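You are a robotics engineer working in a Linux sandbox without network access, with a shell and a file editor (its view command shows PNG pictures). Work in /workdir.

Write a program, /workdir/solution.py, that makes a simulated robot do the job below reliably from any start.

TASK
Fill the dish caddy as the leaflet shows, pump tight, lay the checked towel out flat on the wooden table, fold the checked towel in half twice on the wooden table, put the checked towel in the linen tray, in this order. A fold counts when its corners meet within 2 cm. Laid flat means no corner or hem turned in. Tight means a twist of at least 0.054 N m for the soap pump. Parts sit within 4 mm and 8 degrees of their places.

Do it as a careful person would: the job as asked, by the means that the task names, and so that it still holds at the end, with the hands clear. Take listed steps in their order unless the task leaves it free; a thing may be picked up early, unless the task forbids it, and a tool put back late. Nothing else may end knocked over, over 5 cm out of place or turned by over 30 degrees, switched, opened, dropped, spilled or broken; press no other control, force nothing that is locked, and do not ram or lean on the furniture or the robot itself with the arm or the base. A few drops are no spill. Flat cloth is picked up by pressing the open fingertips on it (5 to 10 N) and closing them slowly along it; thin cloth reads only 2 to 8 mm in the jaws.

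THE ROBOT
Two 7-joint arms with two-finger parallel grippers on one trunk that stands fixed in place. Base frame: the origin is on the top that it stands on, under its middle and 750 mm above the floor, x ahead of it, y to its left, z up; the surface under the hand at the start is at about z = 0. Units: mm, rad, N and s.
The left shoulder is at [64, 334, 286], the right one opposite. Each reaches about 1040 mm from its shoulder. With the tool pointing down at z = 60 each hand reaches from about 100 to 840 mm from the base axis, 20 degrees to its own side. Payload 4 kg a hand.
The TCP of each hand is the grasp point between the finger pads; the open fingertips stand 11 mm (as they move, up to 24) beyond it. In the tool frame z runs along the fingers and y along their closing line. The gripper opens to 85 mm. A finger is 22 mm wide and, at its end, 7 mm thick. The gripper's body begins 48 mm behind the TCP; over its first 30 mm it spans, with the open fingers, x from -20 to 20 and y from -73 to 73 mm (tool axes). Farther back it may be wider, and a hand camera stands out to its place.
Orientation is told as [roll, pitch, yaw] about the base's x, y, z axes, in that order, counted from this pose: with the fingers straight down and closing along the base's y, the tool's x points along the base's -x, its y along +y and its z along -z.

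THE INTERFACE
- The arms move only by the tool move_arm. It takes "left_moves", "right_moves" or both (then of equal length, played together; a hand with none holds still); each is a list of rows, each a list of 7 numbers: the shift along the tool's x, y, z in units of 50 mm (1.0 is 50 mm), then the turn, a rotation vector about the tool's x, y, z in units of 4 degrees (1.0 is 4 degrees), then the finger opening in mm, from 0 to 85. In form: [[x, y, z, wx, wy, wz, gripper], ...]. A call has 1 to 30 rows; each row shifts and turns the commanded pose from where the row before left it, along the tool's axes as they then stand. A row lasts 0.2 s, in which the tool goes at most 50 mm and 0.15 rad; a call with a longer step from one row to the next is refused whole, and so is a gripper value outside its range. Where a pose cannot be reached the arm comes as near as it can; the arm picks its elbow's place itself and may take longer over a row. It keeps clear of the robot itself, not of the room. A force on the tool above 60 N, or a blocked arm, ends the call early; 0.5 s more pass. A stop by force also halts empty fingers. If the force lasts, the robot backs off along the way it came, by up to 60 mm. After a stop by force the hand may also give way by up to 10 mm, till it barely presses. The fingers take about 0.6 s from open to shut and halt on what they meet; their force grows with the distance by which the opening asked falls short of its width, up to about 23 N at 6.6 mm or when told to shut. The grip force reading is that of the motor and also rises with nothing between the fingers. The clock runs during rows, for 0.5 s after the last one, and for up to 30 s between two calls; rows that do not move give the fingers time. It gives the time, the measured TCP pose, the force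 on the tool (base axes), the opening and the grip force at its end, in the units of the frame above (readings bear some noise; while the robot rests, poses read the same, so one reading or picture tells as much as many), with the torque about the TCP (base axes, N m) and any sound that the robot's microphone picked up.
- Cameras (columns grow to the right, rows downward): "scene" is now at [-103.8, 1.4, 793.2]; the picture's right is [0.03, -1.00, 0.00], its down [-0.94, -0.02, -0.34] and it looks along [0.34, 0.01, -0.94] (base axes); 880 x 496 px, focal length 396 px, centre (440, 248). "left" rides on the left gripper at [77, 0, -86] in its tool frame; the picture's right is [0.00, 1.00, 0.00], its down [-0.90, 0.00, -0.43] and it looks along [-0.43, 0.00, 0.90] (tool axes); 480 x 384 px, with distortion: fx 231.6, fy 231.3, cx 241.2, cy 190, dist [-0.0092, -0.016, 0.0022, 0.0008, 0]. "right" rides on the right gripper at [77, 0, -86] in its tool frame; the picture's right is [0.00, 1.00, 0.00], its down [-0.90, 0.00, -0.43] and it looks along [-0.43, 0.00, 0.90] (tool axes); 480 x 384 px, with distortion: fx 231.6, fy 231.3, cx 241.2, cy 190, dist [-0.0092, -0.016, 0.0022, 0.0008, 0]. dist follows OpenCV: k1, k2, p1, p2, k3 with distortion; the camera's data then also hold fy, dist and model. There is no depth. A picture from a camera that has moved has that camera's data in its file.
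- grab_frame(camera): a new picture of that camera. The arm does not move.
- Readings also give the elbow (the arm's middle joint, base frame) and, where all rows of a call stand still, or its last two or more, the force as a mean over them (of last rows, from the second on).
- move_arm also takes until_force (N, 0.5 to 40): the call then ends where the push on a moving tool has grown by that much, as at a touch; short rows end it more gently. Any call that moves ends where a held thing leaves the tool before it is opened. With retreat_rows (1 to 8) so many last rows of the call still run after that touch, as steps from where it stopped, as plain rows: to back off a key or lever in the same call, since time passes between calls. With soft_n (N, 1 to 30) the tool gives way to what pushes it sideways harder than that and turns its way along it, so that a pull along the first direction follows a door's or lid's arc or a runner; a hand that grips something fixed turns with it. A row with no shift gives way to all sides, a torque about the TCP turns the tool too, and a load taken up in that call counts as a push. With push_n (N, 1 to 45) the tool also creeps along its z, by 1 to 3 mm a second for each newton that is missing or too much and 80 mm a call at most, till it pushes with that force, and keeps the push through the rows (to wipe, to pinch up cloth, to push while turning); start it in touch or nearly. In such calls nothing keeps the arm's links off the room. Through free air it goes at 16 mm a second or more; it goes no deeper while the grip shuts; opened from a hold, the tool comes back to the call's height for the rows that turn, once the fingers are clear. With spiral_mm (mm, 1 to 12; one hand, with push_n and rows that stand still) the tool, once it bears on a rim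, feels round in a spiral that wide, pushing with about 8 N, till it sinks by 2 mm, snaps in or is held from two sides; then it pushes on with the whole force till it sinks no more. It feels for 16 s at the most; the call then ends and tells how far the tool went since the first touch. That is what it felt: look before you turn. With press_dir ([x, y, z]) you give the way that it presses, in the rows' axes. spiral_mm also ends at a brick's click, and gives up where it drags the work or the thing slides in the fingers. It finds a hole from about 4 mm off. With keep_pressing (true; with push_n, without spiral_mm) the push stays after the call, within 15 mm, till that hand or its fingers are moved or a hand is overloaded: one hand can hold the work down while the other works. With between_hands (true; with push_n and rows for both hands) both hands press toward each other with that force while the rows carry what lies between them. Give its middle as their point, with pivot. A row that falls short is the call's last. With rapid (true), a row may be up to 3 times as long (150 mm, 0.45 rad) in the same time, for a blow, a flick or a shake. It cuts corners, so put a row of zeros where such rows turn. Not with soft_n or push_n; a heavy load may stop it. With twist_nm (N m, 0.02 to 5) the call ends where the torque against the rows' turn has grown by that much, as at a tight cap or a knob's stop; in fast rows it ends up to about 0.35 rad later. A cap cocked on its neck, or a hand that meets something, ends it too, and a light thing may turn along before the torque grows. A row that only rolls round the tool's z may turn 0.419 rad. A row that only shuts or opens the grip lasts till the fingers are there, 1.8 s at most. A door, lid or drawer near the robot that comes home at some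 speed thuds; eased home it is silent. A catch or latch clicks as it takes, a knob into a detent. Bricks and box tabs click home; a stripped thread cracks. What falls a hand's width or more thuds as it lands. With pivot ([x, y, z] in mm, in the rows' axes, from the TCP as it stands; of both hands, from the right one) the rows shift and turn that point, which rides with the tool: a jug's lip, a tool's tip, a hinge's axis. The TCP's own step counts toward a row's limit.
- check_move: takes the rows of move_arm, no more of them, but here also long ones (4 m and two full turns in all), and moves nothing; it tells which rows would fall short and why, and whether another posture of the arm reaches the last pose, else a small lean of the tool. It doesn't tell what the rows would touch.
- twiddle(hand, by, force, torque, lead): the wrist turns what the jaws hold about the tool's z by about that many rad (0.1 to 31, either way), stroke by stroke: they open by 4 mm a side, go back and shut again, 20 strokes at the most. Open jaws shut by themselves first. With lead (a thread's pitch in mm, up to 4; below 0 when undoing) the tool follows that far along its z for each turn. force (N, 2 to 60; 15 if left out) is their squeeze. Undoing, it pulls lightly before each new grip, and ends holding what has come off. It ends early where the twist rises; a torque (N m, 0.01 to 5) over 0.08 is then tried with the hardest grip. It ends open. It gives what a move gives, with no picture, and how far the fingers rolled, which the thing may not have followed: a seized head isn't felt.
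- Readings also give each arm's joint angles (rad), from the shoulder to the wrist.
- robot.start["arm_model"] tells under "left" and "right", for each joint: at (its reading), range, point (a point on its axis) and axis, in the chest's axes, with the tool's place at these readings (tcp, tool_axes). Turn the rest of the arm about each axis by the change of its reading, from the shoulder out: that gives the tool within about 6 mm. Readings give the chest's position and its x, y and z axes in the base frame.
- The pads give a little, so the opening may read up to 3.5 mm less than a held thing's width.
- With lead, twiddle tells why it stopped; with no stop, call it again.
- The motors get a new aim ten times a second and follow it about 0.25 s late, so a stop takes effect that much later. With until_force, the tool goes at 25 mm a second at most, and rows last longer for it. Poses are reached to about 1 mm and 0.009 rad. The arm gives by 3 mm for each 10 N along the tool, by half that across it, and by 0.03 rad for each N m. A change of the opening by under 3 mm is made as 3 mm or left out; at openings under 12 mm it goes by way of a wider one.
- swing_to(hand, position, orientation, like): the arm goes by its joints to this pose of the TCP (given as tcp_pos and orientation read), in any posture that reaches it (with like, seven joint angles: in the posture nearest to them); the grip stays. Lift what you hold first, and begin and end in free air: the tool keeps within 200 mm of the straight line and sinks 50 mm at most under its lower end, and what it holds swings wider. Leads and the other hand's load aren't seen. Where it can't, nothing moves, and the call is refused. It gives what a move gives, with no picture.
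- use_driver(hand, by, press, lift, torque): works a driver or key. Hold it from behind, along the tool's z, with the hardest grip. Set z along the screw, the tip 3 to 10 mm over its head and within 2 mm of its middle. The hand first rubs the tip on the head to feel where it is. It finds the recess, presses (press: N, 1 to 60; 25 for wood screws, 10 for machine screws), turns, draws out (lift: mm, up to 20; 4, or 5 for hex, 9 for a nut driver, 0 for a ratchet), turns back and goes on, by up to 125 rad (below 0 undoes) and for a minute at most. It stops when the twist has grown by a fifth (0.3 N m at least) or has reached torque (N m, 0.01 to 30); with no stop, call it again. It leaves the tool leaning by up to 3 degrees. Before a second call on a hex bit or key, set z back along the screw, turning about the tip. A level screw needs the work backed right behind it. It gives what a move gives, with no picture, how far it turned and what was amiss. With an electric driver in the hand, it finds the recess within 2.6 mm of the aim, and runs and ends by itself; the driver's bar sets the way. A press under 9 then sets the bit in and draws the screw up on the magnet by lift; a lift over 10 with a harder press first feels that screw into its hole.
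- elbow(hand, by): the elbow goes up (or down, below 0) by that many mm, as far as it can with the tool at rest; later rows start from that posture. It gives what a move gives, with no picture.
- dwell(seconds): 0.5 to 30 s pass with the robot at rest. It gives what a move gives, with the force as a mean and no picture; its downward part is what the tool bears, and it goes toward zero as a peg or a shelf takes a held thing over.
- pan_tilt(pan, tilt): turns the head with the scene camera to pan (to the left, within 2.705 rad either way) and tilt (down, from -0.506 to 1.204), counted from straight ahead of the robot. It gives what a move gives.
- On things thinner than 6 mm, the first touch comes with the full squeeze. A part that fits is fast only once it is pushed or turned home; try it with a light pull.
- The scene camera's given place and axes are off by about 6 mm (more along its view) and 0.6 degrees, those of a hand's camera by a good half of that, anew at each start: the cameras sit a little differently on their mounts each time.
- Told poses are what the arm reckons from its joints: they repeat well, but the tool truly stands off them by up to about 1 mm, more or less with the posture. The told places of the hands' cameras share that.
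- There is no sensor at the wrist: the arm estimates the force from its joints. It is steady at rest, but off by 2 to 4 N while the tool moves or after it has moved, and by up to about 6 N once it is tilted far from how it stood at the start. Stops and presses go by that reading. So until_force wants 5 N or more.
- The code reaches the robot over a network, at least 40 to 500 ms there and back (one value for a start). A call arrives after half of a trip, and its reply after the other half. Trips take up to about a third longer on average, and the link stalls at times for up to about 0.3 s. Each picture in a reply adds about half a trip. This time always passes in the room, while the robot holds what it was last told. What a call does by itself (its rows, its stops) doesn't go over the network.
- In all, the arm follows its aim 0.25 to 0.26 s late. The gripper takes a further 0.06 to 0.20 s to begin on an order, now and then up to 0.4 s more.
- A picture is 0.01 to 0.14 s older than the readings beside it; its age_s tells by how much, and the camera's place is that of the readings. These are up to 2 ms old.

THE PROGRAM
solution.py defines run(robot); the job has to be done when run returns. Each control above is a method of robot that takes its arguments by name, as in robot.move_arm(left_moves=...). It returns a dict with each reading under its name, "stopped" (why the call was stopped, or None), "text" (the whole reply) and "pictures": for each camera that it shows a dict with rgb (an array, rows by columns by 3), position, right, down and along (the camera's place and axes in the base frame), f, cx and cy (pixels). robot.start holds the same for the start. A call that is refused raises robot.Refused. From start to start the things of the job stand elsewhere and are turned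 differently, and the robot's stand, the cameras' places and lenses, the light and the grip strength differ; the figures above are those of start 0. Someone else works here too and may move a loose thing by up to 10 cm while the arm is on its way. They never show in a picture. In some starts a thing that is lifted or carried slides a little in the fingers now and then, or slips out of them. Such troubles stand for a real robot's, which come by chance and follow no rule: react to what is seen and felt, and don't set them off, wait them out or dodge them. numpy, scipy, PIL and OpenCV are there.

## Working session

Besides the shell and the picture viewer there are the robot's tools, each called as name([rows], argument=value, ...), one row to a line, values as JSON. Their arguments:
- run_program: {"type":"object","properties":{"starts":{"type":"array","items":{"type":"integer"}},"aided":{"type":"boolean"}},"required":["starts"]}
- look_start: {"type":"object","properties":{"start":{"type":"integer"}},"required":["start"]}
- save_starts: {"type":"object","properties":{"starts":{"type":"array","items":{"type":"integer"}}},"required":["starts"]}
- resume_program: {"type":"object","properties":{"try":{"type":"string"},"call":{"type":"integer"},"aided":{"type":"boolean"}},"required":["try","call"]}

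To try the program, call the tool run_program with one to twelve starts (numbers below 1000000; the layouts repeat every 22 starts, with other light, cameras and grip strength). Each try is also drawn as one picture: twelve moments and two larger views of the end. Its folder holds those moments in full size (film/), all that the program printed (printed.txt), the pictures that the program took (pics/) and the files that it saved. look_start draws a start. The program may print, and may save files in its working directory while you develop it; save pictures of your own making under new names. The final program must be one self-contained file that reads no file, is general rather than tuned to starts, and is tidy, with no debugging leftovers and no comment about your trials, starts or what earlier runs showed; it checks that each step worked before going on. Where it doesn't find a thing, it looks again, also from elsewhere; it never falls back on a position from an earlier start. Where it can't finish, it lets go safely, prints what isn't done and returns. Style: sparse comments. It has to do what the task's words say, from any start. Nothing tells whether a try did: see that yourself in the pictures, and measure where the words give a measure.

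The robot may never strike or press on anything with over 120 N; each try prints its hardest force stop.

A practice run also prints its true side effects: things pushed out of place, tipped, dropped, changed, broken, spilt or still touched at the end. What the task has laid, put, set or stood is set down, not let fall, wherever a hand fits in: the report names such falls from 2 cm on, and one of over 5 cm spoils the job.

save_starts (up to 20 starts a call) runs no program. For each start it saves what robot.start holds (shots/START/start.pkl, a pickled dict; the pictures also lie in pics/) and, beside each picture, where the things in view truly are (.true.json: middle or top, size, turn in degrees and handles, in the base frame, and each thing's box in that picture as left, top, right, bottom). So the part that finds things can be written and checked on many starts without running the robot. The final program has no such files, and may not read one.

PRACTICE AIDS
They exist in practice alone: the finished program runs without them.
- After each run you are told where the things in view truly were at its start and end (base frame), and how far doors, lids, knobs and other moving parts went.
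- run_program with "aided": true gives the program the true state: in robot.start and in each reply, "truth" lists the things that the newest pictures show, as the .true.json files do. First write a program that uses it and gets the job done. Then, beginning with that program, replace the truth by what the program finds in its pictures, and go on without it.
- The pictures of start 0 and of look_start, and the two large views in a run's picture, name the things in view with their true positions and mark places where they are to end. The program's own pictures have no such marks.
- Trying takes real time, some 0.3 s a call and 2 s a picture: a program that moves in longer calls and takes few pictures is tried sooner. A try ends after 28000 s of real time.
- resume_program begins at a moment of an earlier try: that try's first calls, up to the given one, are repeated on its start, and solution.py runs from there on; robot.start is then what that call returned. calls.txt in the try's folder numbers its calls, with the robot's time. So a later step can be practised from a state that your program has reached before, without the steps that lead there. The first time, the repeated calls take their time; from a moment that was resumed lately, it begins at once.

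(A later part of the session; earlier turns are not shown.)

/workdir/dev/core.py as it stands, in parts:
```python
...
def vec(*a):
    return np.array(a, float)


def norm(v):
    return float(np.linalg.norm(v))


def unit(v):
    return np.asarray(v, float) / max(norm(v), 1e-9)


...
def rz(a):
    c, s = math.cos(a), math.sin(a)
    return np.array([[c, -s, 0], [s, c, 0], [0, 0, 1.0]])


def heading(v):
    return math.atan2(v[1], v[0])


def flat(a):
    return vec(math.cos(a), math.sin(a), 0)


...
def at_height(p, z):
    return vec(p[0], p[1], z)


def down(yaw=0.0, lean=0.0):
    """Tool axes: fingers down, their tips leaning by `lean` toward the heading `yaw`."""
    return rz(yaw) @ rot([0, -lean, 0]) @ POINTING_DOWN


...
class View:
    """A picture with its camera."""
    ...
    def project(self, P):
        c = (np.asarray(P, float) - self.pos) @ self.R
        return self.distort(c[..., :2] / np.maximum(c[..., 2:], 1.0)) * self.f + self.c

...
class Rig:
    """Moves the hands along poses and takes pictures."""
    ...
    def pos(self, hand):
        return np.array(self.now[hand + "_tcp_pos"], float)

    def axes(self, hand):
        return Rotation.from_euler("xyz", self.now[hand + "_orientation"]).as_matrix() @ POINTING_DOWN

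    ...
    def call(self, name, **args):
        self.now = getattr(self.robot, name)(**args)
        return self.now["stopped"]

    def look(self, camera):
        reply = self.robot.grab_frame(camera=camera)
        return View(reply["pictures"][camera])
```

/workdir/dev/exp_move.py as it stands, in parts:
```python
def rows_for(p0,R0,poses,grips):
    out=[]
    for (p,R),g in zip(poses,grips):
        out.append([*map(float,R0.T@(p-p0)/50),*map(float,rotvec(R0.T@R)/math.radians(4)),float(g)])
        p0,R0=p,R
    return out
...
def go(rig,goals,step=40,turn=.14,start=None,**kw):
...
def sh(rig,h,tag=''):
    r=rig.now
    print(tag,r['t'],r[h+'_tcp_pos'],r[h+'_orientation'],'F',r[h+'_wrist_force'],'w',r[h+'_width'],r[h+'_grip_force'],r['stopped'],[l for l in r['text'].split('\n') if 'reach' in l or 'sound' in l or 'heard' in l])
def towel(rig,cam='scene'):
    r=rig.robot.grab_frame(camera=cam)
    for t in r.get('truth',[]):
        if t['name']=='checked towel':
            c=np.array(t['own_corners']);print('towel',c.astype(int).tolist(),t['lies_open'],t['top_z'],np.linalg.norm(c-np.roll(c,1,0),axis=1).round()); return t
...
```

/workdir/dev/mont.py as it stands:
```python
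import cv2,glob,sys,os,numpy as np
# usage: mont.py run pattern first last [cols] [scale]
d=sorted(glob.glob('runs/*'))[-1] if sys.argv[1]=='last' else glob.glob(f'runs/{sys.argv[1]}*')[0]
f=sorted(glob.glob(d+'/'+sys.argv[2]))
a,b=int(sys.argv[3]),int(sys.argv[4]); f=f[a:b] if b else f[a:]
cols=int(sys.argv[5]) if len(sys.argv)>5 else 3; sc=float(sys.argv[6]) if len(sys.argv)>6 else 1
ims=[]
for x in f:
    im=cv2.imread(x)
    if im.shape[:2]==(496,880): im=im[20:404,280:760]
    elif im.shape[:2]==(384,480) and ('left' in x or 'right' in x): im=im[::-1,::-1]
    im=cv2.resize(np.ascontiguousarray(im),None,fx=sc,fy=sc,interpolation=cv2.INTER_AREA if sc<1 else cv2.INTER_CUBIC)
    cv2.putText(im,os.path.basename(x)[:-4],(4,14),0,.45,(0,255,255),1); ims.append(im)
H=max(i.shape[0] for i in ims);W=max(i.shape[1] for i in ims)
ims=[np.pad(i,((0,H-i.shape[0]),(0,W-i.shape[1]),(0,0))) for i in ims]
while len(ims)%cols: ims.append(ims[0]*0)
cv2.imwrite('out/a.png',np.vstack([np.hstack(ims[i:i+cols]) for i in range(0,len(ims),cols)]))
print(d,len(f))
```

View /workdir/out/a.png

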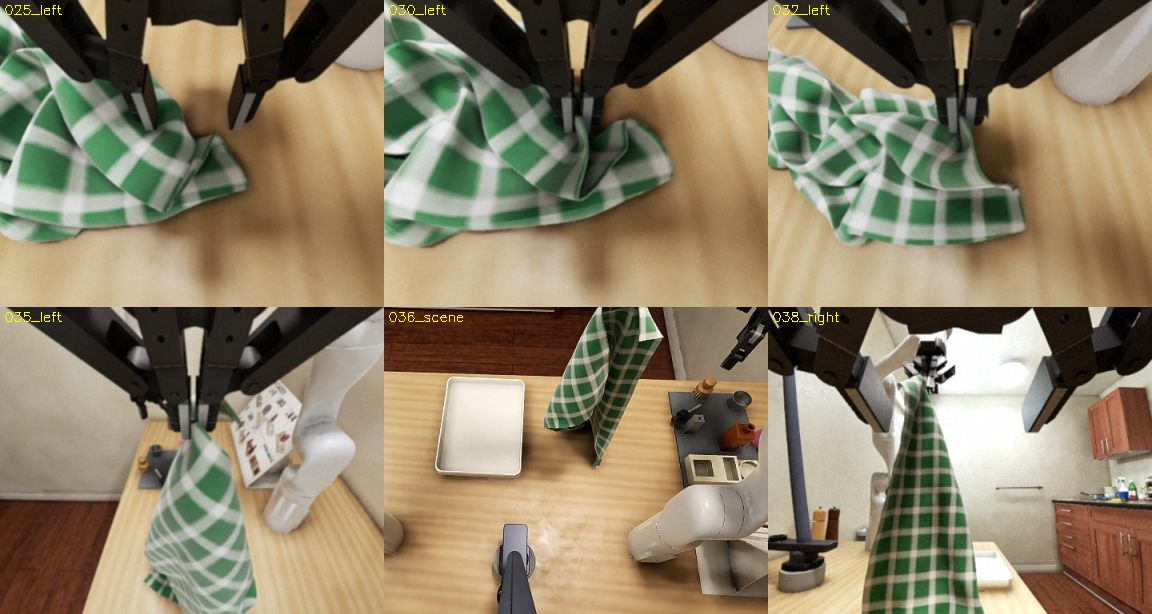

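```bash
cd /workdir; cat > dev/t1.py <<'E'
import sys,pickle,json; sys.path.insert(0,'dev')
from core import *
for s in range(0,22,2):
    st=pickle.load(open(f'shots/{s}/start.pkl','rb')); v=View(st['pictures']['scene'])
    t=[t for t in json.load(open(f'shots/{s}/pics/000_scene.true.json'))['things'] if t['name']=='checked towel'][0]
    X,Y=np.meshgrid(np.arange(80,560,1.),np.arange(-400,0,1.),indexing='ij')
    uv=v.project(np.stack([X,Y,X*0+12],-1)).astype(np.float32)
    im=cv2.remap(v.rgb,uv[...,0],uv[...,1],1).astype(float)
    m=(im[...,1]>im[...,0]*1.15).astype(np.uint8)
    m=cv2.morphologyEx(m,cv2.MORPH_CLOSE,cv2.getStructuringElement(2,(21,21)))
    print(s,m.sum(),t['lies_open'],m.sum()/t['lies_open'])
E
python3 dev/t1.py; cat runs/008*/calls.txt | tail -12
```

```text
0 27411 0.2 137055.0
2 30583 0.21 145633.33333333334
4 34528 0.25 138112.0
6 32827 0.23 142726.08695652173
8 29904 0.22 135927.27272727274
10 37856 0.27 140207.4074074074
12 35769 0.23 155517.3913043478
14 31826 0.22 144663.63636363635
16 36244 0.26 139400.0
18 33644 0.24 140183.33333333334
20 31157 0.23 135465.21739130435
19 33.7 s move_arm
20 33.9 s grab_frame
21 35.9 s move_arm
22 46.0 s move_arm
23 46.2 s grab_frame
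24 47.8 s move_arm
25 48.1 s grab_frame
26 52.3 s move_arm
27 52.5 s grab_frame
28 52.8 s grab_frame
29 56.4 s move_arm
30 56.6 s grab_frame
```

```bash
cd /workdir; cat dev/core.py dev/exp_move.py > solution.py; cat >> solution.py <<'E'
def run(robot):
    import time
    rig=Rig(robot); rig.grip['left']=0
    t0=time.time()
    go(rig,{'left':(vec(330,50,430),down(-1.57,.4))},step=30)
    go(rig,{'left':(vec(330,50,640),down(-1.57,1.2))},step=30)
    towel(rig,'right'); rig.call('dwell',seconds=1.5); towel(rig,'right'); towel(rig)
    print(time.time()-t0)
    go(rig,{'left':(vec(330,-200,640),down(-1.57,1.2)),'right':(vec(400,-500,280),down(1.57,1.3))},step=30)
    towel(rig,'right')
    go(rig,{'left':(vec(330,-200,640),down(-1.57,1.2))},step=30)
    towel(rig,'right')
    print(time.time()-t0)
E
```

```text
(no output)
```

resume_program(try="008_start0", call=30, aided=true)

```text
start 0: the program ran to its end; ended at 68 s after 10 calls; force stops 0; side effects: green towel is still touched; picture: runs/009_start0/film.png
truly, at the start (base frame, mm): drip cup middle [484.0, -642.0, 23.0], turned -109.0 degrees; palm brush middle [516.0, -540.0, 41.0], turned -167.0 degrees; dish sponge middle [353.0, -680.0, 32.0], turned -57.0 degrees; soap flask middle [346.0, -587.0, 57.0], turned 87.0 degrees; soap pump middle [433.0, -488.0, 20.0], turned -148.0 degrees; checked towel middle [363.0, -236.0, 21.0], its own corners [[432.0, -297.0, 1.0], [440.0, -201.0, 21.0], [220.0, -204.0, 1.0], [291.0, -288.0, 1.0]], 20% lying open; wooden table top [165.0, -230.0, 0.0], turned -90.0 degrees; towel tray top [382.0, 102.0, 4.0], turned 89.0 degrees; linen tray middle [382.0, 102.0, 14.0], turned 89.0 degrees; caddy board middle [365.0, -560.0, 35.0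], turned 90.0 degrees; dish caddy middle [260.0, -560.0, 22.0], turned 90.0 degrees
truly, at the end (base frame, mm): drip cup middle [484.0, -642.0, 23.0], turned -109.0 degrees; palm brush middle [516.0, -540.0, 41.0], turned -167.0 degrees; dish sponge middle [353.0, -680.0, 32.0], turned -57.0 degrees; soap flask middle [346.0, -587.0, 57.0], turned 87.0 degrees; soap pump middle [433.0, -488.0, 20.0], turned -148.0 degrees; checked towel middle [330.0, -239.0, 391.0], its own corners [[265.0, -253.0, 190.0], [358.0, -310.0, 121.0], [293.0, -245.0, 426.0], [304.0, -205.0, 615.0]], 11% lying open; wooden table top [165.0, -230.0, 0.0], turned -90.0 degrees; towel tray top [382.0, 102.0, 4.0], turned 89.0 degrees; caddy board middle [365.0, -560.0, 35.0], turned 90.0 degrees; dish caddy middle [260.0, -560.0, 22.0], turned 90.0 degrees; caddy leaflet middle [35.0, -664.0, 133.0], turned 89.0 degrees
towel [[261, 42, 192], [322, -55, 121], [319, 45, 441], [301, 43, 617]] 0.11 660.0 [427. 135. 335. 177.]
towel [[263, 3, 191], [340, -50, 120], [308, 37, 426], [303, 43, 616]] 0.11 660.0 [429. 117. 320. 190.]
towel [[267, -12, 190], [357, -43, 119], [303, 33, 426], [303, 43, 616]] 0.12 660.0 [431. 119. 321. 190.]
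19.581300973892212
tight right [ 400. -500.  280.] -0.07978792214283635
towel [[266, -271, 191], [340, -332, 124], [283, -241, 426], [302, -207, 614]] 0.12 659.0 [429. 117. 321. 192.]
towel [[259, -261, 191], [356, -318, 122], [278, -229, 424], [303, -205, 615]] 0.12 659.0 [430. 132. 324. 194.]
39.0929069519043
```

```bash
cd /workdir; ls runs/009*/pics/*png; python3 dev/mont.py last 'pics/*.png' -5 0 3 0.8
```

```text
runs/009_start0/pics/039_right.png
runs/009_start0/pics/043_right.png
runs/009_start0/pics/045_right.png
runs/009_start0/pics/046_scene.png
runs/009_start0/pics/048_right.png
runs/009_start0/pics/050_right.png
runs/009_start0 5
```

View /workdir/out/a.png

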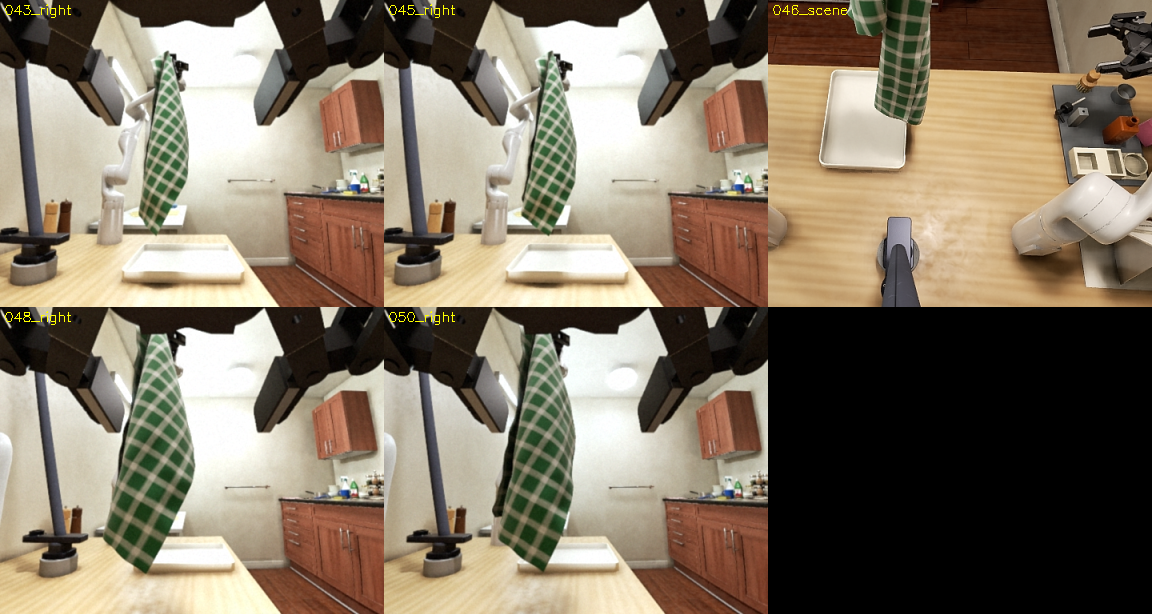

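```bash
cd /workdir; cat > dev/t2.py <<'E'
import sys,pickle,json; sys.path.insert(0,'dev')
from core import *
L,W=float(sys.argv[1]),float(sys.argv[2])
def boxd(P,c,yaw,sx,sy):
    q=np.abs((P-c)@rz(yaw)[:2,:2])-[sx/2,sy/2]
    return np.linalg.norm(np.maximum(q,0),axis=-1)+np.minimum(q.max(-1),0)
t=np.linspace(-.5,.5,25)
edge=np.vstack([np.c_[t*L,t*0+s*W/2] for s in (1,-1)]+[np.c_[t*0+s*L/2,t*W] for s in (1,-1)])
for s in range(22):
    th={t['name']:t for t in json.load(open(f'shots/{s}/pics/000_scene.true.json'))['things']}
    tr,b=th['linen tray'],th['caddy board']
    out=[]
    for a in (-30,-20,-10,0,10,20,90):
        C=np.stack(np.meshgrid(np.arange(200,420,5),np.arange(-320,-60,5)),-1).reshape(-1,1,2)
        P=C+edge@rz(math.radians(a))[:2,:2].T
        d=np.min([boxd(P,tr['centre'][:2],math.radians(tr['yaw']),230,310),boxd(P,b['centre'][:2],0,320,220),565-P[...,0],np.linalg.norm(P-[60,-330],axis=-1)-47,np.linalg.norm(P,axis=-1)-55],0).min(1)
        i=d.argmax(); out.append(f'{a}:{d[i]:4.0f}({C[i,0,0]},{C[i,0,1]})')
    print(s,*out)
E
python3 dev/t2.py 450 300
```

```text
0 -30:   8(235,-195) -20:   6(270,-190) -10:   5(200,-255) 0:  35(200,-265) 10:  29(200,-270) 20:  24(200,-265) 90:  -8(250,-230)
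1 -30:   6(240,-200) -20:   6(255,-185) -10:   5(200,-255) 0:  35(200,-265) 10:  29(200,-270) 20:  24(200,-265) 90:  -3(415,-225)
2 -30:   9(230,-190) -20:   8(265,-185) -10:   5(200,-255) 0:  35(200,-265) 10:  29(200,-270) 20:  24(200,-265) 90:  -5(255,-230)
3 -30:  23(250,-180) -20:  19(280,-180) -10:   5(200,-255) 0:  35(200,-265) 10:  29(200,-270) 20:  21(200,-270) 90: -16(265,-240)
4 -30: -23(200,-210) -20: -19(200,-250) -10:   5(200,-255) 0:  35(200,-265) 10:  29(200,-270) 20:  21(200,-270) 90: -24(415,-245)
5 -30: -14(225,-215) -20: -17(310,-230) -10:   5(200,-255) 0:  35(200,-265) 10:  29(200,-270) 20:  13(210,-275) 90: -30(230,-255)
6 -30:  12(235,-190) -20:  14(250,-175) -10:  10(290,-160) 0:  35(200,-265) 10:  29(200,-270) 20:  24(200,-265) 90:   3(260,-220)
7 -30:  -8(230,-210) -20:  -9(225,-190) -10:   5(200,-255) 0:  35(200,-265) 10:  29(200,-270) 20:  24(200,-265) 90: -17(415,-240)
8 -30:  20(245,-185) -20:  26(270,-170) -10:  22(285,-145) 0:  35(200,-265) 10:  29(200,-270) 20:  24(200,-265) 90:  23(280,-200)
9 -30: -19(225,-220) -20: -18(240,-205) -10:   5(200,-255) 0:  35(200,-265) 10:  23(200,-275) 20:   6(200,-290) 90: -26(310,-65)
10 -30: -20(215,-215) -20: -19(200,-250) -10:   5(200,-255) 0:  35(200,-265) 10:  25(200,-270) 20:   8(200,-285) 90: -15(345,-65)
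11 -30:  -2(235,-155) -20:  17(260,-165) -10:  21(295,-150) 0:  18(320,-120) 10:  22(200,-225) 20:  12(200,-230) 90:   5(405,-170)
12 -30:  -3(230,-205) -20:  -6(260,-200) -10:   5(200,-255) 0:  35(200,-265) 10:  29(200,-270) 20:  24(200,-265) 90: -21(290,-245)
13 -30:  -4(230,-205) -20:  -4(280,-205) -10:   5(200,-255) 0:  35(200,-265) 10:  29(200,-270) 20:  24(200,-265) 90: -10(405,-235)
14 -30:  21(245,-185) -20:  30(270,-165) -10:  17(300,-155) 0:  35(200,-265) 10:  29(200,-270) 20:  24(200,-265) 90:  -1(255,-225)
15 -30:  21(245,-185) -20:  25(270,-170) -10:  21(285,-145) 0:  35(200,-265) 10:  29(200,-270) 20:  24(200,-265) 90:  20(280,-205)
16 -30: -17(205,-175) -20:  -2(230,-180) -10:  -0(260,-165) 0:  10(200,-240) 10:  22(200,-225) 20:  12(200,-230) 90: -25(235,-200)
17 -30: -20(220,-220) -20: -19(200,-250) -10:   5(200,-255) 0:  35(200,-265) 10:  29(200,-270) 20:  11(200,-280) 90: -20(325,-65)
18 -30:   3(245,-205) -20:   6(280,-195) -10:   5(200,-255) 0:  35(200,-265) 10:  29(200,-270) 20:  24(200,-265) 90:  -4(255,-225)
19 -30:   8(245,-200) -20:   8(280,-190) -10:   5(200,-255) 0:  35(200,-265) 10:  29(200,-270) 20:  24(200,-265) 90: -15(245,-240)
20 -30:  19(240,-185) -20:  27(275,-170) -10:  27(290,-140) 0:  35(200,-265) 10:  29(200,-270) 20:  24(200,-265) 90:  20(280,-205)
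21 -30:  21(245,-185) -20:  30(270,-165) -10:  16(290,-155) 0:  35(200,-265) 10:  29(200,-270) 20:  24(200,-265) 90:  -5(255,-225)
```

```bash
cd /workdir; cat >> dev/exp_move.py <<'E'
def path(rig,paths,grips=None,**kw):
    n=len(next(iter(paths.values())))
    rows={h:rows_for(rig.pos(h),rig.axes(h),ps,grips or [rig.grip[h]]*n) for h,ps in paths.items()}
    for i in range(0,n,30):
        s=rig.call('move_arm',**{h+'_moves':r[i:i+30] for h,r in rows.items()},**kw)
        if s: print('stopped',s); return s
def truth(rig,name,cam='scene'):
    r=rig.robot.grab_frame(camera=cam)
    return [t for t in r['truth'] if t['name']==name][0]
def setgrip(rig,hs,g):
    for h in hs: rig.grip[h]=g
    rig.call('move_arm',**{h+'_moves':[[0,0,0,0,0,0,float(g)]] for h in hs})
def pinch_at(rig,goals,w=40,look=True):
    for h in goals: rig.grip[h]=w
    go(rig,{h:(at_height(p,110),R) for h,(p,R) in goals.items()})
    if look:
        for h in goals: towel(rig,h)
    go(rig,{h:(at_height(p,30),R) for h,(p,R) in goals.items()})
    rig.call('move_arm',**{h+'_moves':[[0,0,0,0,0,0,float(g)] for g in [w,w,w*.66,w*.33,0]] for h in goals},push_n=7)
    for h in goals: rig.grip[h]=0; sh(rig,h,'pinch')
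    go(rig,{h:(at_height(p,50),R) for h,(p,R) in goals.items()},step=20)
    for h in goals: sh(rig,h,'up'); rig.look(h)
E
cat dev/core.py dev/exp_move.py > solution.py; cat >> solution.py <<'E'
def run(robot):
    import time
    rig=Rig(robot); L,Rr='left','right'; t0=time.time()
    go(rig,{Rr:(vec(420,-420,300),down(1.2))})
    tr=truth(rig,'linen tray'); a=math.radians(tr['yaw']); c=vec(*tr['centre'])
    g=c-flat(a)*113; R=down(a-math.pi/2-math.pi)
    rig.grip[L]=40
    go(rig,{L:(at_height(g,120),R)}); rig.look(L)
    go(rig,{L:(at_height(g,32),R)}); setgrip(rig,[L],0); sh(rig,L,'rim')
    go(rig,{L:(vec(g[0],g[1]+330-c[1],34),R)},step=20); sh(rig,L,'slid')
    setgrip(rig,[L],40); go(rig,{L:(at_height(rig.pos(L),120),R)})
    print(truth(rig,'linen tray'))
    t=towel(rig)
    pinch_at(rig,{L:(vec(*t['own_corners'][2])+[25,0,0],down(-1.57))})
    go(rig,{L:(vec(350,-200,350),down(-1.57,.3))},step=35)
    go(rig,{L:(vec(350,-200,590),down(-1.57,.8))},step=35); towel(rig)
    go(rig,{L:(vec(350,-130,480),down(-1.57,.6))},step=25)
    go(rig,{L:(vec(350,120,300),down(-1.57,.3))},step=30); t=towel(rig)
    C=np.array(t['own_corners']); iA=int(np.argmin(C[:,1]+3*C[:,2])); print('A',iA,time.time()-t0)
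    d=unit(at_height(rig.pos(L)-C[iA],0))
    pinch_at(rig,{Rr:(C[iA]+d*22,down(heading(d)))})
    go(rig,{L:(vec(350,130,70),down(-1.57))}); setgrip(rig,[L],50)
    go(rig,{L:(vec(380,250,250),down(-1.57)),Rr:(vec(350,-80,300),down(1.57,.3))},step=35)
    go(rig,{Rr:(vec(350,0,600),down(1.57,.8))},step=35); towel(rig)
    go(rig,{Rr:(vec(350,-70,490),down(1.57,.6))},step=25)
    go(rig,{Rr:(vec(350,-300,320),down(1.57,.3))},step=30); t=towel(rig)
    C=np.array(t['own_corners']); iC=(iA+2)%4; print('C',iC,time.time()-t0)
    d=unit(at_height(rig.pos(Rr)-C[iC],0))
    pinch_at(rig,{L:(C[iC]+d*22,down(heading(d)))})
    go(rig,{L:(vec(300,150,330),down(-1.57,.3)),Rr:(vec(300,-330,330),down(1.57,.3))},step=30); towel(rig)
    go(rig,{L:(vec(300,150,250),down(-1.57,.3)),Rr:(vec(300,-330,250),down(1.57,.3))},step=30)
    go(rig,{L:(vec(530,150,50),down(-1.57,.3)),Rr:(vec(530,-330,50),down(1.57,.3))},step=30); towel(rig)
    print(time.time()-t0)
E
```

```text
(no output)
```

run_program(starts=[0,9], aided=true)

```text
start 0: the program ran to its end; ended at 80 s after 48 calls; force stops 0; side effects: towel tray was pushed out of place; green towel is still touched; picture: runs/010_start0/film.png
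truly, at the start (base frame, mm): drip cup middle [484.0, -642.0, 23.0], turned -109.0 degrees; palm brush middle [516.0, -540.0, 41.0], turned -167.0 degrees; dish sponge middle [353.0, -680.0, 32.0], turned -57.0 degrees; soap flask middle [346.0, -587.0, 57.0], turned 87.0 degrees; soap pump middle [433.0, -488.0, 20.0], turned -148.0 degrees; checked towel middle [363.0, -236.0, 21.0], its own corners [[432.0, -297.0, 1.0], [440.0, -201.0, 21.0], [220.0, -204.0, 1.0], [291.0, -288.0, 1.0]], 20% lying open; wooden table top [165.0, -230.0, 0.0], turned -90.0 degrees; towel tray top [382.0, 102.0, 4.0], turned 89.0 degrees; linen tray middle [382.0, 102.0, 14.0], turned 89.0 degrees; caddy board middle [365.0, -560.0, 35.0], turned 90.0 degrees; dish caddy middle [260.0, -560.0, 22.0], turned 90.0 degrees
truly, at the end (base frame, mm): palm brush middle [516.0, -540.0, 41.0], turned -167.0 degrees; soap flask middle [346.0, -587.0, 57.0], turned 87.0 degrees; soap pump middle [433.0, -488.0, 20.0], turned -148.0 degrees; checked towel middle [400.0, 87.0, 17.0], its own corners [[343.0, -85.0, 3.0], [327.0, -77.0, 5.0], [362.0, 163.0, 1.0], [386.0, 98.0, 38.0]], 28% lying open; wooden table top [165.0, -230.0, 0.0], turned -90.0 degrees; towel tray top [382.0, 329.0, 4.0], turned 89.0 degrees; linen tray middle [382.0, 329.0, 14.0], turned 89.0 degrees; caddy board middle [365.0, -560.0, 35.0], turned 90.0 degrees; dish caddy middle [260.0, -560.0, 22.0], turned 90.0 degrees
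rim 11.1 [380.6, -10.8, 32.2] [0.002, -0.002, 3.123] F [1.8, 1.5, 1.2] w 3.9 20.3 None []
slid 14.2 [380.0, 216.5, 34.2] [0.003, 0.0, 3.123] F [1.0, 0.1, -1.3] w 3.9 19.8 None []
{'name': 'linen tray', 'centre': [382.0, 329.0, 14.0], 'size': [230.0, 310.0, 28.0], 'yaw': 89.0, 'tilt': 0, 'foot_top_z': [0.0, 28.0]}
towel [[432, -297, 1], [440, -201, 21], [220, -204, 1], [291, -288, 1]] 0.2 67.0 [141.  98. 221. 110.]
towel [[432, -297, 1], [440, -201, 21], [220, -204, 1], [291, -288, 1]] 0.2 67.0 [141.  98. 221. 110.]
pinch 29.6 [245.7, -206.3, 27.4] [0.002, -0.012, -1.574] F [2.4, 0.5, 6.8] w 6.3 9.8 None []
up 30.8 [244.2, -202.6, 44.6] [0.001, 0.002, -1.572] F [0.8, -0.3, -0.8] w 3.6 3.3 None []
towel [[397, -319, 123], [327, -240, 76], [313, -167, 383], [335, -251, 521]] 0.11 590.0 [408. 116. 316. 163.]
towel [[368, -183, 6], [334, -160, 15], [312, 184, 109], [341, 73, 215]] 0.22 294.0 [332.  42. 357. 156.]
A 0 95.91900324821472
towel [[368, -182, 6], [334, -160, 15], [311, 181, 109], [340, 73, 215]] 0.22 294.0 [331.  41. 354. 154.]
pinch 48.8 [367.1, -160.7, 25.6] [-0.007, -0.01, 1.627] F [2.0, -0.7, 5.8] w 0.0 18.6 None []
stopped stopped in row 2 (right hand): the held thing left the tool; the commanded pose is now the measured one
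up 50.0 [366.5, -160.8, 47.8] [0.0, 0.005, 1.627] F [0.7, 0.6, 0.9] w 0.0 19.0 stopped in row 2 (right hand): the held thing left the tool; the commanded pose is now the measured one []
towel [[360, -178, 5], [342, -162, 4], [345, 166, 1], [348, 94, 7]] 0.27 68.0 [272.  24. 328.  72.]
towel [[360, -178, 5], [342, -162, 4], [345, 166, 1], [348, 94, 7]] 0.27 68.0 [272.  24. 328.  72.]
C 2 150.09284734725952
towel [[360, -178, 5], [342, -162, 4], [345, 166, 1], [348, 94, 7]] 0.27 68.0 [272.  24. 328.  72.]
pinch 70.6 [345.6, 143.7, 29.3] [0.004, -0.007, -1.553] F [1.3, -0.3, 7.3] w 0.9 22.3 None []
up 71.7 [345.4, 144.3, 48.5] [0.004, 0.002, -1.562] F [2.5, -1.1, -1.3] w 0.9 23.2 None []
towel [[352, -96, 4], [332, -82, 5], [341, 143, 115], [255, 115, 173]] 0.19 316.0 [287.  24. 251. 107.]
towel [[343, -85, 3], [327, -77, 5], [362, 163, 1], [386, 98, 38]] 0.28 54.0 [191.  18. 243.  79.]
198.36201572418213

start 9: the program ran to its end; ended at 90 s after 48 calls; force stops 0; side effects: towel tray was pushed out of place; green towel is still touched; picture: runs/010_start9/film.png
truly, at the start (base frame, mm): drip cup middle [457.0, -679.0, 21.0], turned -73.0 degrees; palm brush middle [504.0, -451.0, 41.0], turned 153.0 degrees; dish sponge middle [375.0, -708.0, 14.0], turned 100.0 degrees; soap flask middle [503.0, -529.0, 57.0], turned 130.0 degrees; soap pump middle [424.0, -543.0, 20.0], turned 141.0 degrees; checked towel middle [378.0, -246.0, 20.0], its own corners [[416.0, -331.0, 1.0], [472.0, -251.0, 10.0], [243.0, -187.0, 1.0], [254.0, -187.0, 5.0]], 22% lying open; wooden table top [165.0, -230.0, 0.0], turned -90.0 degrees; towel tray top [318.0, 59.0, 4.0], turned 84.0 degrees; caddy board middle [365.0, -560.0, 35.0], turned 90.0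 degrees; dish caddy middle [260.0, -560.0, 22.0], turned 90.0 degrees; linen tray middle [318.0, 59.0, 14.0], turned 84.0 degrees
truly, at the end (base frame, mm): palm brush middle [504.0, -451.0, 41.0], turned 153.0 degrees; soap flask middle [503.0, -529.0, 57.0], turned 130.0 degrees; soap pump middle [424.0, -543.0, 20.0], turned 141.0 degrees; checked towel middle [517.0, -74.0, 23.0], its own corners [[522.0, -296.0, 10.0], [362.0, -229.0, 8.0], [542.0, 187.0, 1.0], [531.0, 159.0, 49.0]], 30% lying open; wooden table top [165.0, -230.0, 0.0], turned -90.0 degrees; towel tray top [316.0, 331.0, 4.0], turned 84.0 degrees; linen tray middle [316.0, 331.0, 14.0], turned 84.0 degrees; caddy board middle [365.0, -560.0, 35.0], turned 90.0 degrees; dish caddy middle [260.0, -560.0, 22.0], turned 90.0 degrees
rim 11.8 [306.5, -53.7, 32.3] [-0.002, 0.005, 3.035] F [0.2, 0.1, 0.4] w 4.0 26.6 None []
slid 15.6 [305.8, 218.4, 33.7] [-0.002, 0.001, 3.04] F [0.6, -1.3, 0.3] w 4.0 26.9 None []
{'name': 'linen tray', 'centre': [316.0, 331.0, 14.0], 'size': [230.0, 310.0, 28.0], 'yaw': 84.0, 'tilt': 0, 'foot_top_z': [0.0, 28.0]}
towel [[416, -331, 1], [472, -251, 10], [243, -187, 1], [254, -187, 5]] 0.22 58.0 [217.  98. 238.  12.]
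towel [[416, -331, 1], [472, -251, 10], [243, -187, 1], [254, -187, 5]] 0.22 58.0 [217.  98. 238.  12.]
pinch 32.4 [269.3, -188.1, 27.6] [0.003, -0.006, -1.566] F [0.9, 0.6, 7.7] w 2.3 5.4 None []
up 33.6 [267.2, -185.7, 46.8] [0.0, 0.009, -1.576] F [0.9, -0.3, 0.5] w 2.3 5.6 None []
towel [[382, -228, 116], [352, -210, 8], [314, -197, 273], [342, -224, 563]] 0.11 582.0 [449. 114. 268. 293.]
towel [[396, -194, 1], [311, -238, 1], [345, 171, 1], [342, 110, 265]] 0.3 284.0 [406.  96. 410. 271.]
A 1 109.23995685577393
towel [[396, -194, 1], [311, -238, 1], [345, 171, 1], [342, 110, 265]] 0.3 284.0 [406.  96. 410. 271.]
pinch 53.0 [314.9, -215.0, 28.2] [-0.003, -0.005, 1.454] F [-1.0, 0.2, 6.2] w 2.3 29.7 None []
up 54.3 [312.5, -217.0, 47.4] [0.003, 0.003, 1.461] F [-1.2, -0.9, 0.2] w 2.3 29.6 None []
towel [[368, 15, 537], [392, 24, 402], [370, 59, 111], [356, 88, 168]] 0.08 607.0 [376. 137. 294.  65.]
towel [[377, -297, 250], [361, -286, 103], [351, -12, 1], [304, -41, 39]] 0.18 316.0 [340. 148. 293.  67.]
C 3 199.15799140930176
towel [[377, -297, 249], [364, -287, 103], [351, -12, 1], [304, -41, 40]] 0.18 316.0 [338. 147. 294.  68.]
pinch 78.0 [309.6, -64.0, 27.4] [-0.002, -0.007, -1.393] F [1.2, 0.1, 7.3] w 5.9 16.8 None []
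up 79.8 [306.2, -61.4, 46.4] [-0.002, 0.001, -1.391] F [1.0, -1.2, -0.9] w 5.2 29.3 None []
towel [[321, -296, 256], [298, -239, 127], [314, 186, 281], [303, 159, 329]] 0.14 336.0 [461. 143. 452.  56.]
towel [[522, -296, 10], [362, -229, 8], [542, 187, 1], [531, 159, 49]] 0.3 56.0 [457. 173. 453.  57.]
265.24482440948486
```

```bash
cd /workdir; cut -c1-200 runs/010*/printed.txt;  python3 dev/mont.py 010 'pics/*.png' 3 0 5 0.65
```

```text
rim 11.1 [380.6, -10.8, 32.2] [0.002, -0.002, 3.123] F [1.8, 1.5, 1.2] w 3.9 20.3 None []
slid 14.2 [380.0, 216.5, 34.2] [0.003, 0.0, 3.123] F [1.0, 0.1, -1.3] w 3.9 19.8 None []
{'name': 'linen tray', 'centre': [382.0, 329.0, 14.0], 'size': [230.0, 310.0, 28.0], 'yaw': 89.0, 'tilt': 0, 'foot_top_z': [0.0, 28.0]}
towel [[432, -297, 1], [440, -201, 21], [220, -204, 1], [291, -288, 1]] 0.2 67.0 [141.  98. 221. 110.]
towel [[432, -297, 1], [440, -201, 21], [220, -204, 1], [291, -288, 1]] 0.2 67.0 [141.  98. 221. 110.]
pinch 29.6 [245.7, -206.3, 27.4] [0.002, -0.012, -1.574] F [2.4, 0.5, 6.8] w 6.3 9.8 None []
up 30.8 [244.2, -202.6, 44.6] [0.001, 0.002, -1.572] F [0.8, -0.3, -0.8] w 3.6 3.3 None []
towel [[397, -319, 123], [327, -240, 76], [313, -167, 383], [335, -251, 521]] 0.11 590.0 [408. 116. 316. 163.]
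towel [[368, -183, 6], [334, -160, 15], [312, 184, 109], [341, 73, 215]] 0.22 294.0 [332.  42. 357. 156.]
A 0 95.91900324821472
towel [[368, -182, 6], [334, -160, 15], [311, 181, 109], [340, 73, 215]] 0.22 294.0 [331.  41. 354. 154.]
pinch 48.8 [367.1, -160.7, 25.6] [-0.007, -0.01, 1.627] F [2.0, -0.7, 5.8] w 0.0 18.6 None []
stopped stopped in row 2 (right hand): the held thing left the tool; the commanded pose is now the measured one
up 50.0 [366.5, -160.8, 47.8] [0.0, 0.005, 1.627] F [0.7, 0.6, 0.9] w 0.0 19.0 stopped in row 2 (right hand): the held thing left the tool; the commanded pose is now the measured one []
towel [[360, -178, 5], [342, -162, 4], [345, 166, 1], [348, 94, 7]] 0.27 68.0 [272.  24. 328.  72.]
towel [[360, -178, 5], [342, -162, 4], [345, 166, 1], [348, 94, 7]] 0.27 68.0 [272.  24. 328.  72.]
C 2 150.09284734725952
towel [[360, -178, 5], [342, -162, 4], [345, 166, 1], [348, 94, 7]] 0.27 68.0 [272.  24. 328.  72.]
pinch 70.6 [345.6, 143.7, 29.3] [0.004, -0.007, -1.553] F [1.3, -0.3, 7.3] w 0.9 22.3 None []
up 71.7 [345.4, 144.3, 48.5] [0.004, 0.002, -1.562] F [2.5, -1.1, -1.3] w 0.9 23.2 None []
towel [[352, -96, 4], [332, -82, 5], [341, 143, 115], [255, 115, 173]] 0.19 316.0 [287.  24. 251. 107.]
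towel [[343, -85, 3], [327, -77, 5], [362, 163, 1], [386, 98, 38]] 0.28 54.0 [191.  18. 243.  79.]
198.36201572418213
rim 11.8 [306.5, -53.7, 32.3] [-0.002, 0.005, 3.035] F [0.2, 0.1, 0.4] w 4.0 26.6 None []
slid 15.6 [305.8, 218.4, 33.7] [-0.002, 0.001, 3.04] F [0.6, -1.3, 0.3] w 4.0 26.9 None []
{'name': 'linen tray', 'centre': [316.0, 331.0, 14.0], 'size': [230.0, 310.0, 28.0], 'yaw': 84.0, 'tilt': 0, 'foot_top_z': [0.0, 28.0]}
towel [[416, -331, 1], [472, -251, 10], [243, -187, 1], [254, -187, 5]] 0.22 58.0 [217.  98. 238.  12.]
towel [[416, -331, 1], [472, -251, 10], [243, -187, 1], [254, -187, 5]] 0.22 58.0 [217.  98. 238.  12.]
pinch 32.4 [269.3, -188.1, 27.6] [0.003, -0.006, -1.566] F [0.9, 0.6, 7.7] w 2.3 5.4 None []
up 33.6 [267.2, -185.7, 46.8] [0.0, 0.009, -1.576] F [0.9, -0.3, 0.5] w 2.3 5.6 None []
towel [[382, -228, 116], [352, -210, 8], [314, -197, 273], [342, -224, 563]] 0.11 582.0 [449. 114. 268. 293.]
towel [[396, -194, 1], [311, -238, 1], [345, 171, 1], [342, 110, 265]] 0.3 284.0 [406.  96. 410. 271.]
A 1 109.23995685577393
towel [[396, -194, 1], [311, -238, 1], [345, 171, 1], [342, 110, 265]] 0.3 284.0 [406.  96. 410. 271.]
pinch 53.0 [314.9, -215.0, 28.2] [-0.003, -0.005, 1.454] F [-1.0, 0.2, 6.2] w 2.3 29.7 None []
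up 54.3 [312.5, -217.0, 47.4] [0.003, 0.003, 1.461] F [-1.2, -0.9, 0.2] w 2.3 29.6 None []
towel [[368, 15, 537], [392, 24, 402], [370, 59, 111], [356, 88, 168]] 0.08 607.0 [376. 137. 294.  65.]
towel [[377, -297, 250], [361, -286, 103], [351, -12, 1], [304, -41, 39]] 0.18 316.0 [340. 148. 293.  67.]
C 3 199.15799140930176
towel [[377, -297, 249], [364, -287, 103], [351, -12, 1], [304, -41, 40]] 0.18 316.0 [338. 147. 294.  68.]
pinch 78.0 [309.6, -64.0, 27.4] [-0.002, -0.007, -1.393] F [1.2, 0.1, 7.3] w 5.9 16.8 None []
up 79.8 [306.2, -61.4, 46.4] [-0.002, 0.001, -1.391] F [1.0, -1.2, -0.9] w 5.2 29.3 None []
towel [[321, -296, 256], [298, -239, 127], [314, 186, 281], [303, 159, 329]] 0.14 336.0 [461. 143. 452.  56.]
towel [[522, -296, 10], [362, -229, 8], [542, 187, 1], [531, 159, 49]] 0.3 56.0 [457. 173. 453.  57.]
265.24482440948486
runs/010_start0 16
```

View /workdir/out/a.png

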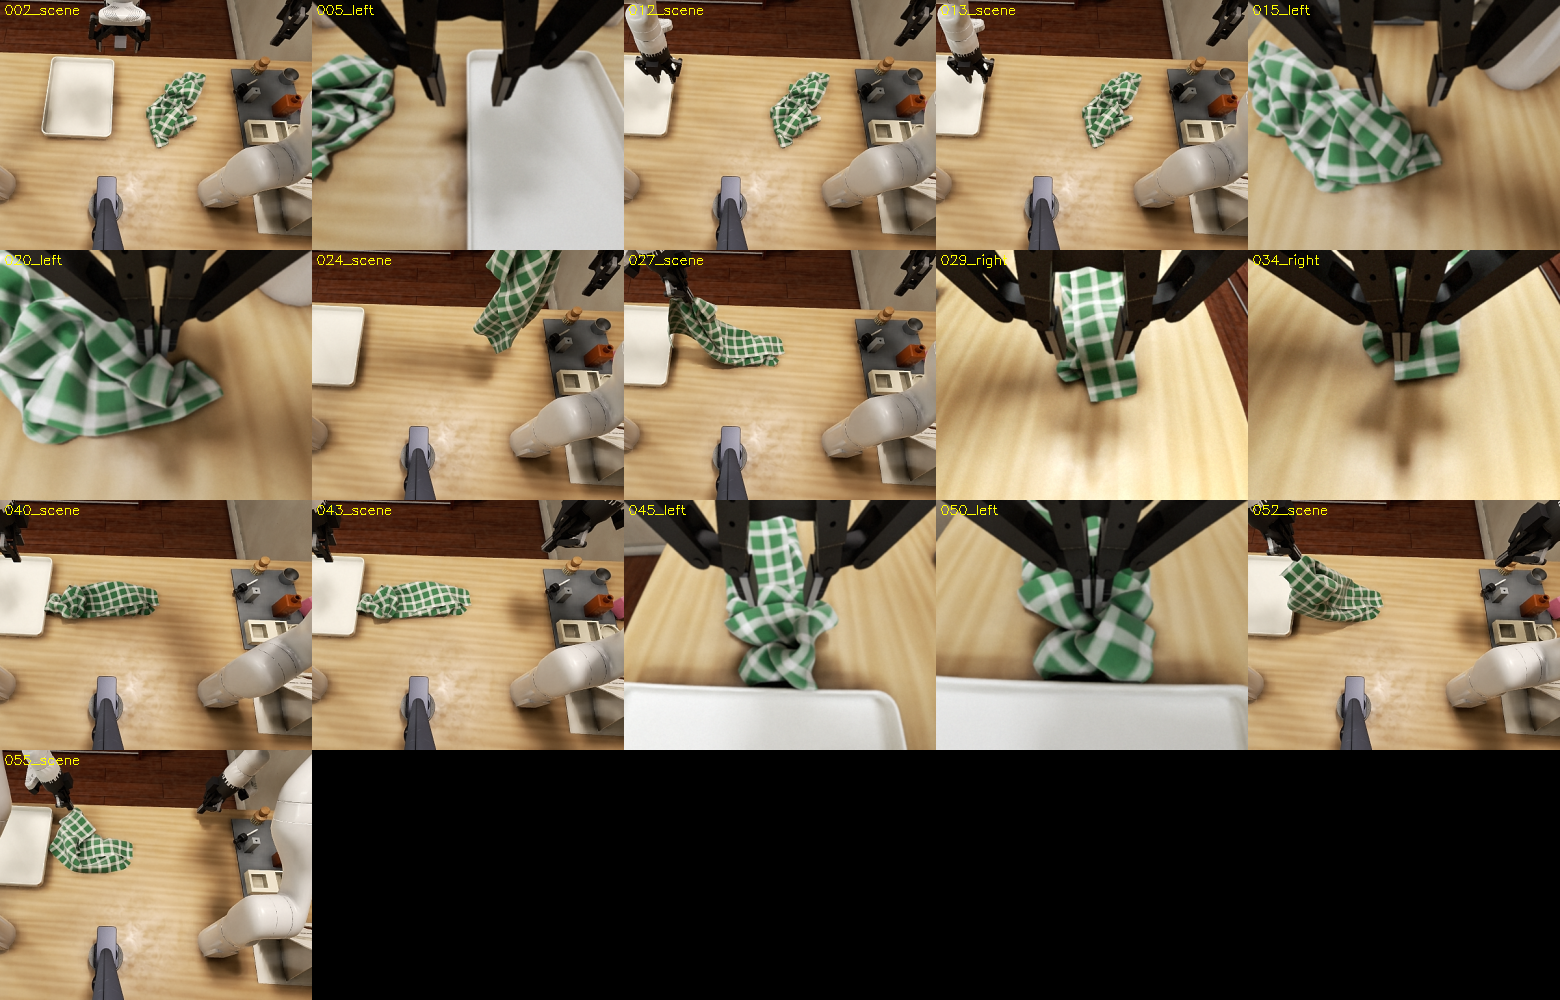

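```bash
cd /workdir; sed -n 17,24p runs/010_start9/calls.txt; cat dev/core.py dev/exp_move.py > solution.py; cat >> solution.py <<'E'
def run(robot):
    import time
    rig=Rig(robot); L,Rr='left','right'; t0=time.time(); rig.grip[L]=0
    go(rig,{L:(vec(400,-50,720),down(-1.57,1.1)),Rr:(vec(400,-330,230),down(1.57,1.0))},step=20)
    for i in range(3): t=towel(rig,Rr); rig.call('dwell',seconds=0.5)
    towel(rig)
    go(rig,{Rr:(vec(400,-170,170),down(1.57,1.0))})
    t=towel(rig,Rr); C=np.array(t['own_corners']); c=C[C[:,2].argmin()]
    go(rig,{Rr:(c+[0,-8,22],down(1.57,1.0))},step=25); towel(rig,Rr)
    setgrip(rig,[Rr],0); sh(rig,Rr,'air'); towel(rig,Rr)
    go(rig,{L:(vec(300,170,340),down(-1.57,.4)),Rr:(vec(300,-330,340),down(1.57,.4))},step=25); towel(rig)
    go(rig,{L:(vec(300,170,250),down(-1.57,.3)),Rr:(vec(300,-330,250),down(1.57,.3))},step=30)
    go(rig,{L:(vec(530,170,50),down(-1.57,.3)),Rr:(vec(530,-330,50),down(1.57,.3))},step=30); towel(rig)
    print(time.time()-t0)
E
```

```text
17 34.0 s grab_frame
18 36.8 s move_arm
19 39.0 s move_arm
20 39.4 s grab_frame
21 41.6 s move_arm
22 44.6 s move_arm
23 45.0 s grab_frame
24 47.7 s move_arm
```

resume_program(try="010_start9", call=20, aided=true)

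```text
start 9: the program ran to its end; ended at 66 s after 19 calls; force stops 0; side effects: towel tray was pushed out of place; green towel is still touched; picture: runs/011_start9/film.png
truly, at the start (base frame, mm): drip cup middle [457.0, -679.0, 21.0], turned -73.0 degrees; palm brush middle [504.0, -451.0, 41.0], turned 153.0 degrees; dish sponge middle [375.0, -708.0, 14.0], turned 100.0 degrees; soap flask middle [503.0, -529.0, 57.0], turned 130.0 degrees; soap pump middle [424.0, -543.0, 20.0], turned 141.0 degrees; checked towel middle [378.0, -246.0, 20.0], its own corners [[416.0, -331.0, 1.0], [472.0, -251.0, 10.0], [243.0, -187.0, 1.0], [254.0, -187.0, 5.0]], 22% lying open; wooden table top [165.0, -230.0, 0.0], turned -90.0 degrees; towel tray top [318.0, 59.0, 4.0], turned 84.0 degrees; caddy board middle [365.0, -560.0, 35.0], turned 90.0 degrees; dish caddy middle [260.0, -560.0, 22.0], turned 90.0 degrees; linen tray middle [318.0, 59.0, 14.0], turned 84.0 degrees
truly, at the end (base frame, mm): palm brush middle [504.0, -451.0, 41.0], turned 153.0 degrees; soap flask middle [503.0, -529.0, 57.0], turned 130.0 degrees; soap pump middle [424.0, -543.0, 20.0], turned 141.0 degrees; checked towel middle [353.0, 130.0, 21.0], its own corners [[318.0, -23.0, 6.0], [368.0, 29.0, 1.0], [253.0, 188.0, 28.0], [518.0, 159.0, 25.0]], 23% lying open; wooden table top [165.0, -230.0, 0.0], turned -90.0 degrees; towel tray top [316.0, 331.0, 4.0], turned 84.0 degrees; linen tray middle [316.0, 331.0, 14.0], turned 84.0 degrees; caddy board middle [365.0, -560.0, 35.0], turned 90.0 degrees; dish caddy middle [260.0, -560.0, 22.0], turned 90.0 degrees
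towel [[464, -116, 256], [369, -40, 144], [376, -51, 401], [394, -81, 697]] 0.11 715.0 [448. 165. 257. 298.]
towel [[461, -113, 256], [368, -58, 142], [377, -62, 401], [394, -81, 697]] 0.11 715.0 [447. 157. 259. 297.]
towel [[469, -109, 257], [375, -46, 143], [380, -55, 401], [394, -81, 697]] 0.11 715.0 [447. 161. 258. 297.]
towel [[462, -109, 256], [367, -47, 143], [376, -56, 402], [394, -81, 697]] 0.11 715.0 [447. 160. 259. 297.]
towel [[464, -113, 256], [371, -48, 143], [378, -56, 401], [394, -81, 697]] 0.11 715.0 [448. 160. 258. 297.]
towel [[442, -127, 253], [391, -45, 143], [389, -52, 400], [394, -81, 697]] 0.11 715.0 [449. 146. 257. 298.]
air 55.3 [371.2, -56.1, 164.7] [-0.004, -1.0, 1.573] F [-0.6, -1.3, -0.7] w 0.0 21.2 None []
towel [[449, -104, 253], [363, -25, 146], [379, -48, 401], [394, -81, 697]] 0.11 715.0 [448. 158. 257. 298.]
towel [[318, -23, 4], [368, 29, 1], [237, 163, 31], [291, 158, 303]] 0.15 323.0 [351.  72. 190. 277.]
towel [[318, -23, 6], [368, 29, 1], [253, 188, 28], [518, 160, 25]] 0.23 71.0 [272.  72. 198. 266.]
102.68044781684875
```

```bash
cd /workdir; python3 dev/mont.py last 'pics/*.png' -8 0 4 0.75
```

```text
runs/011_start9 8
```

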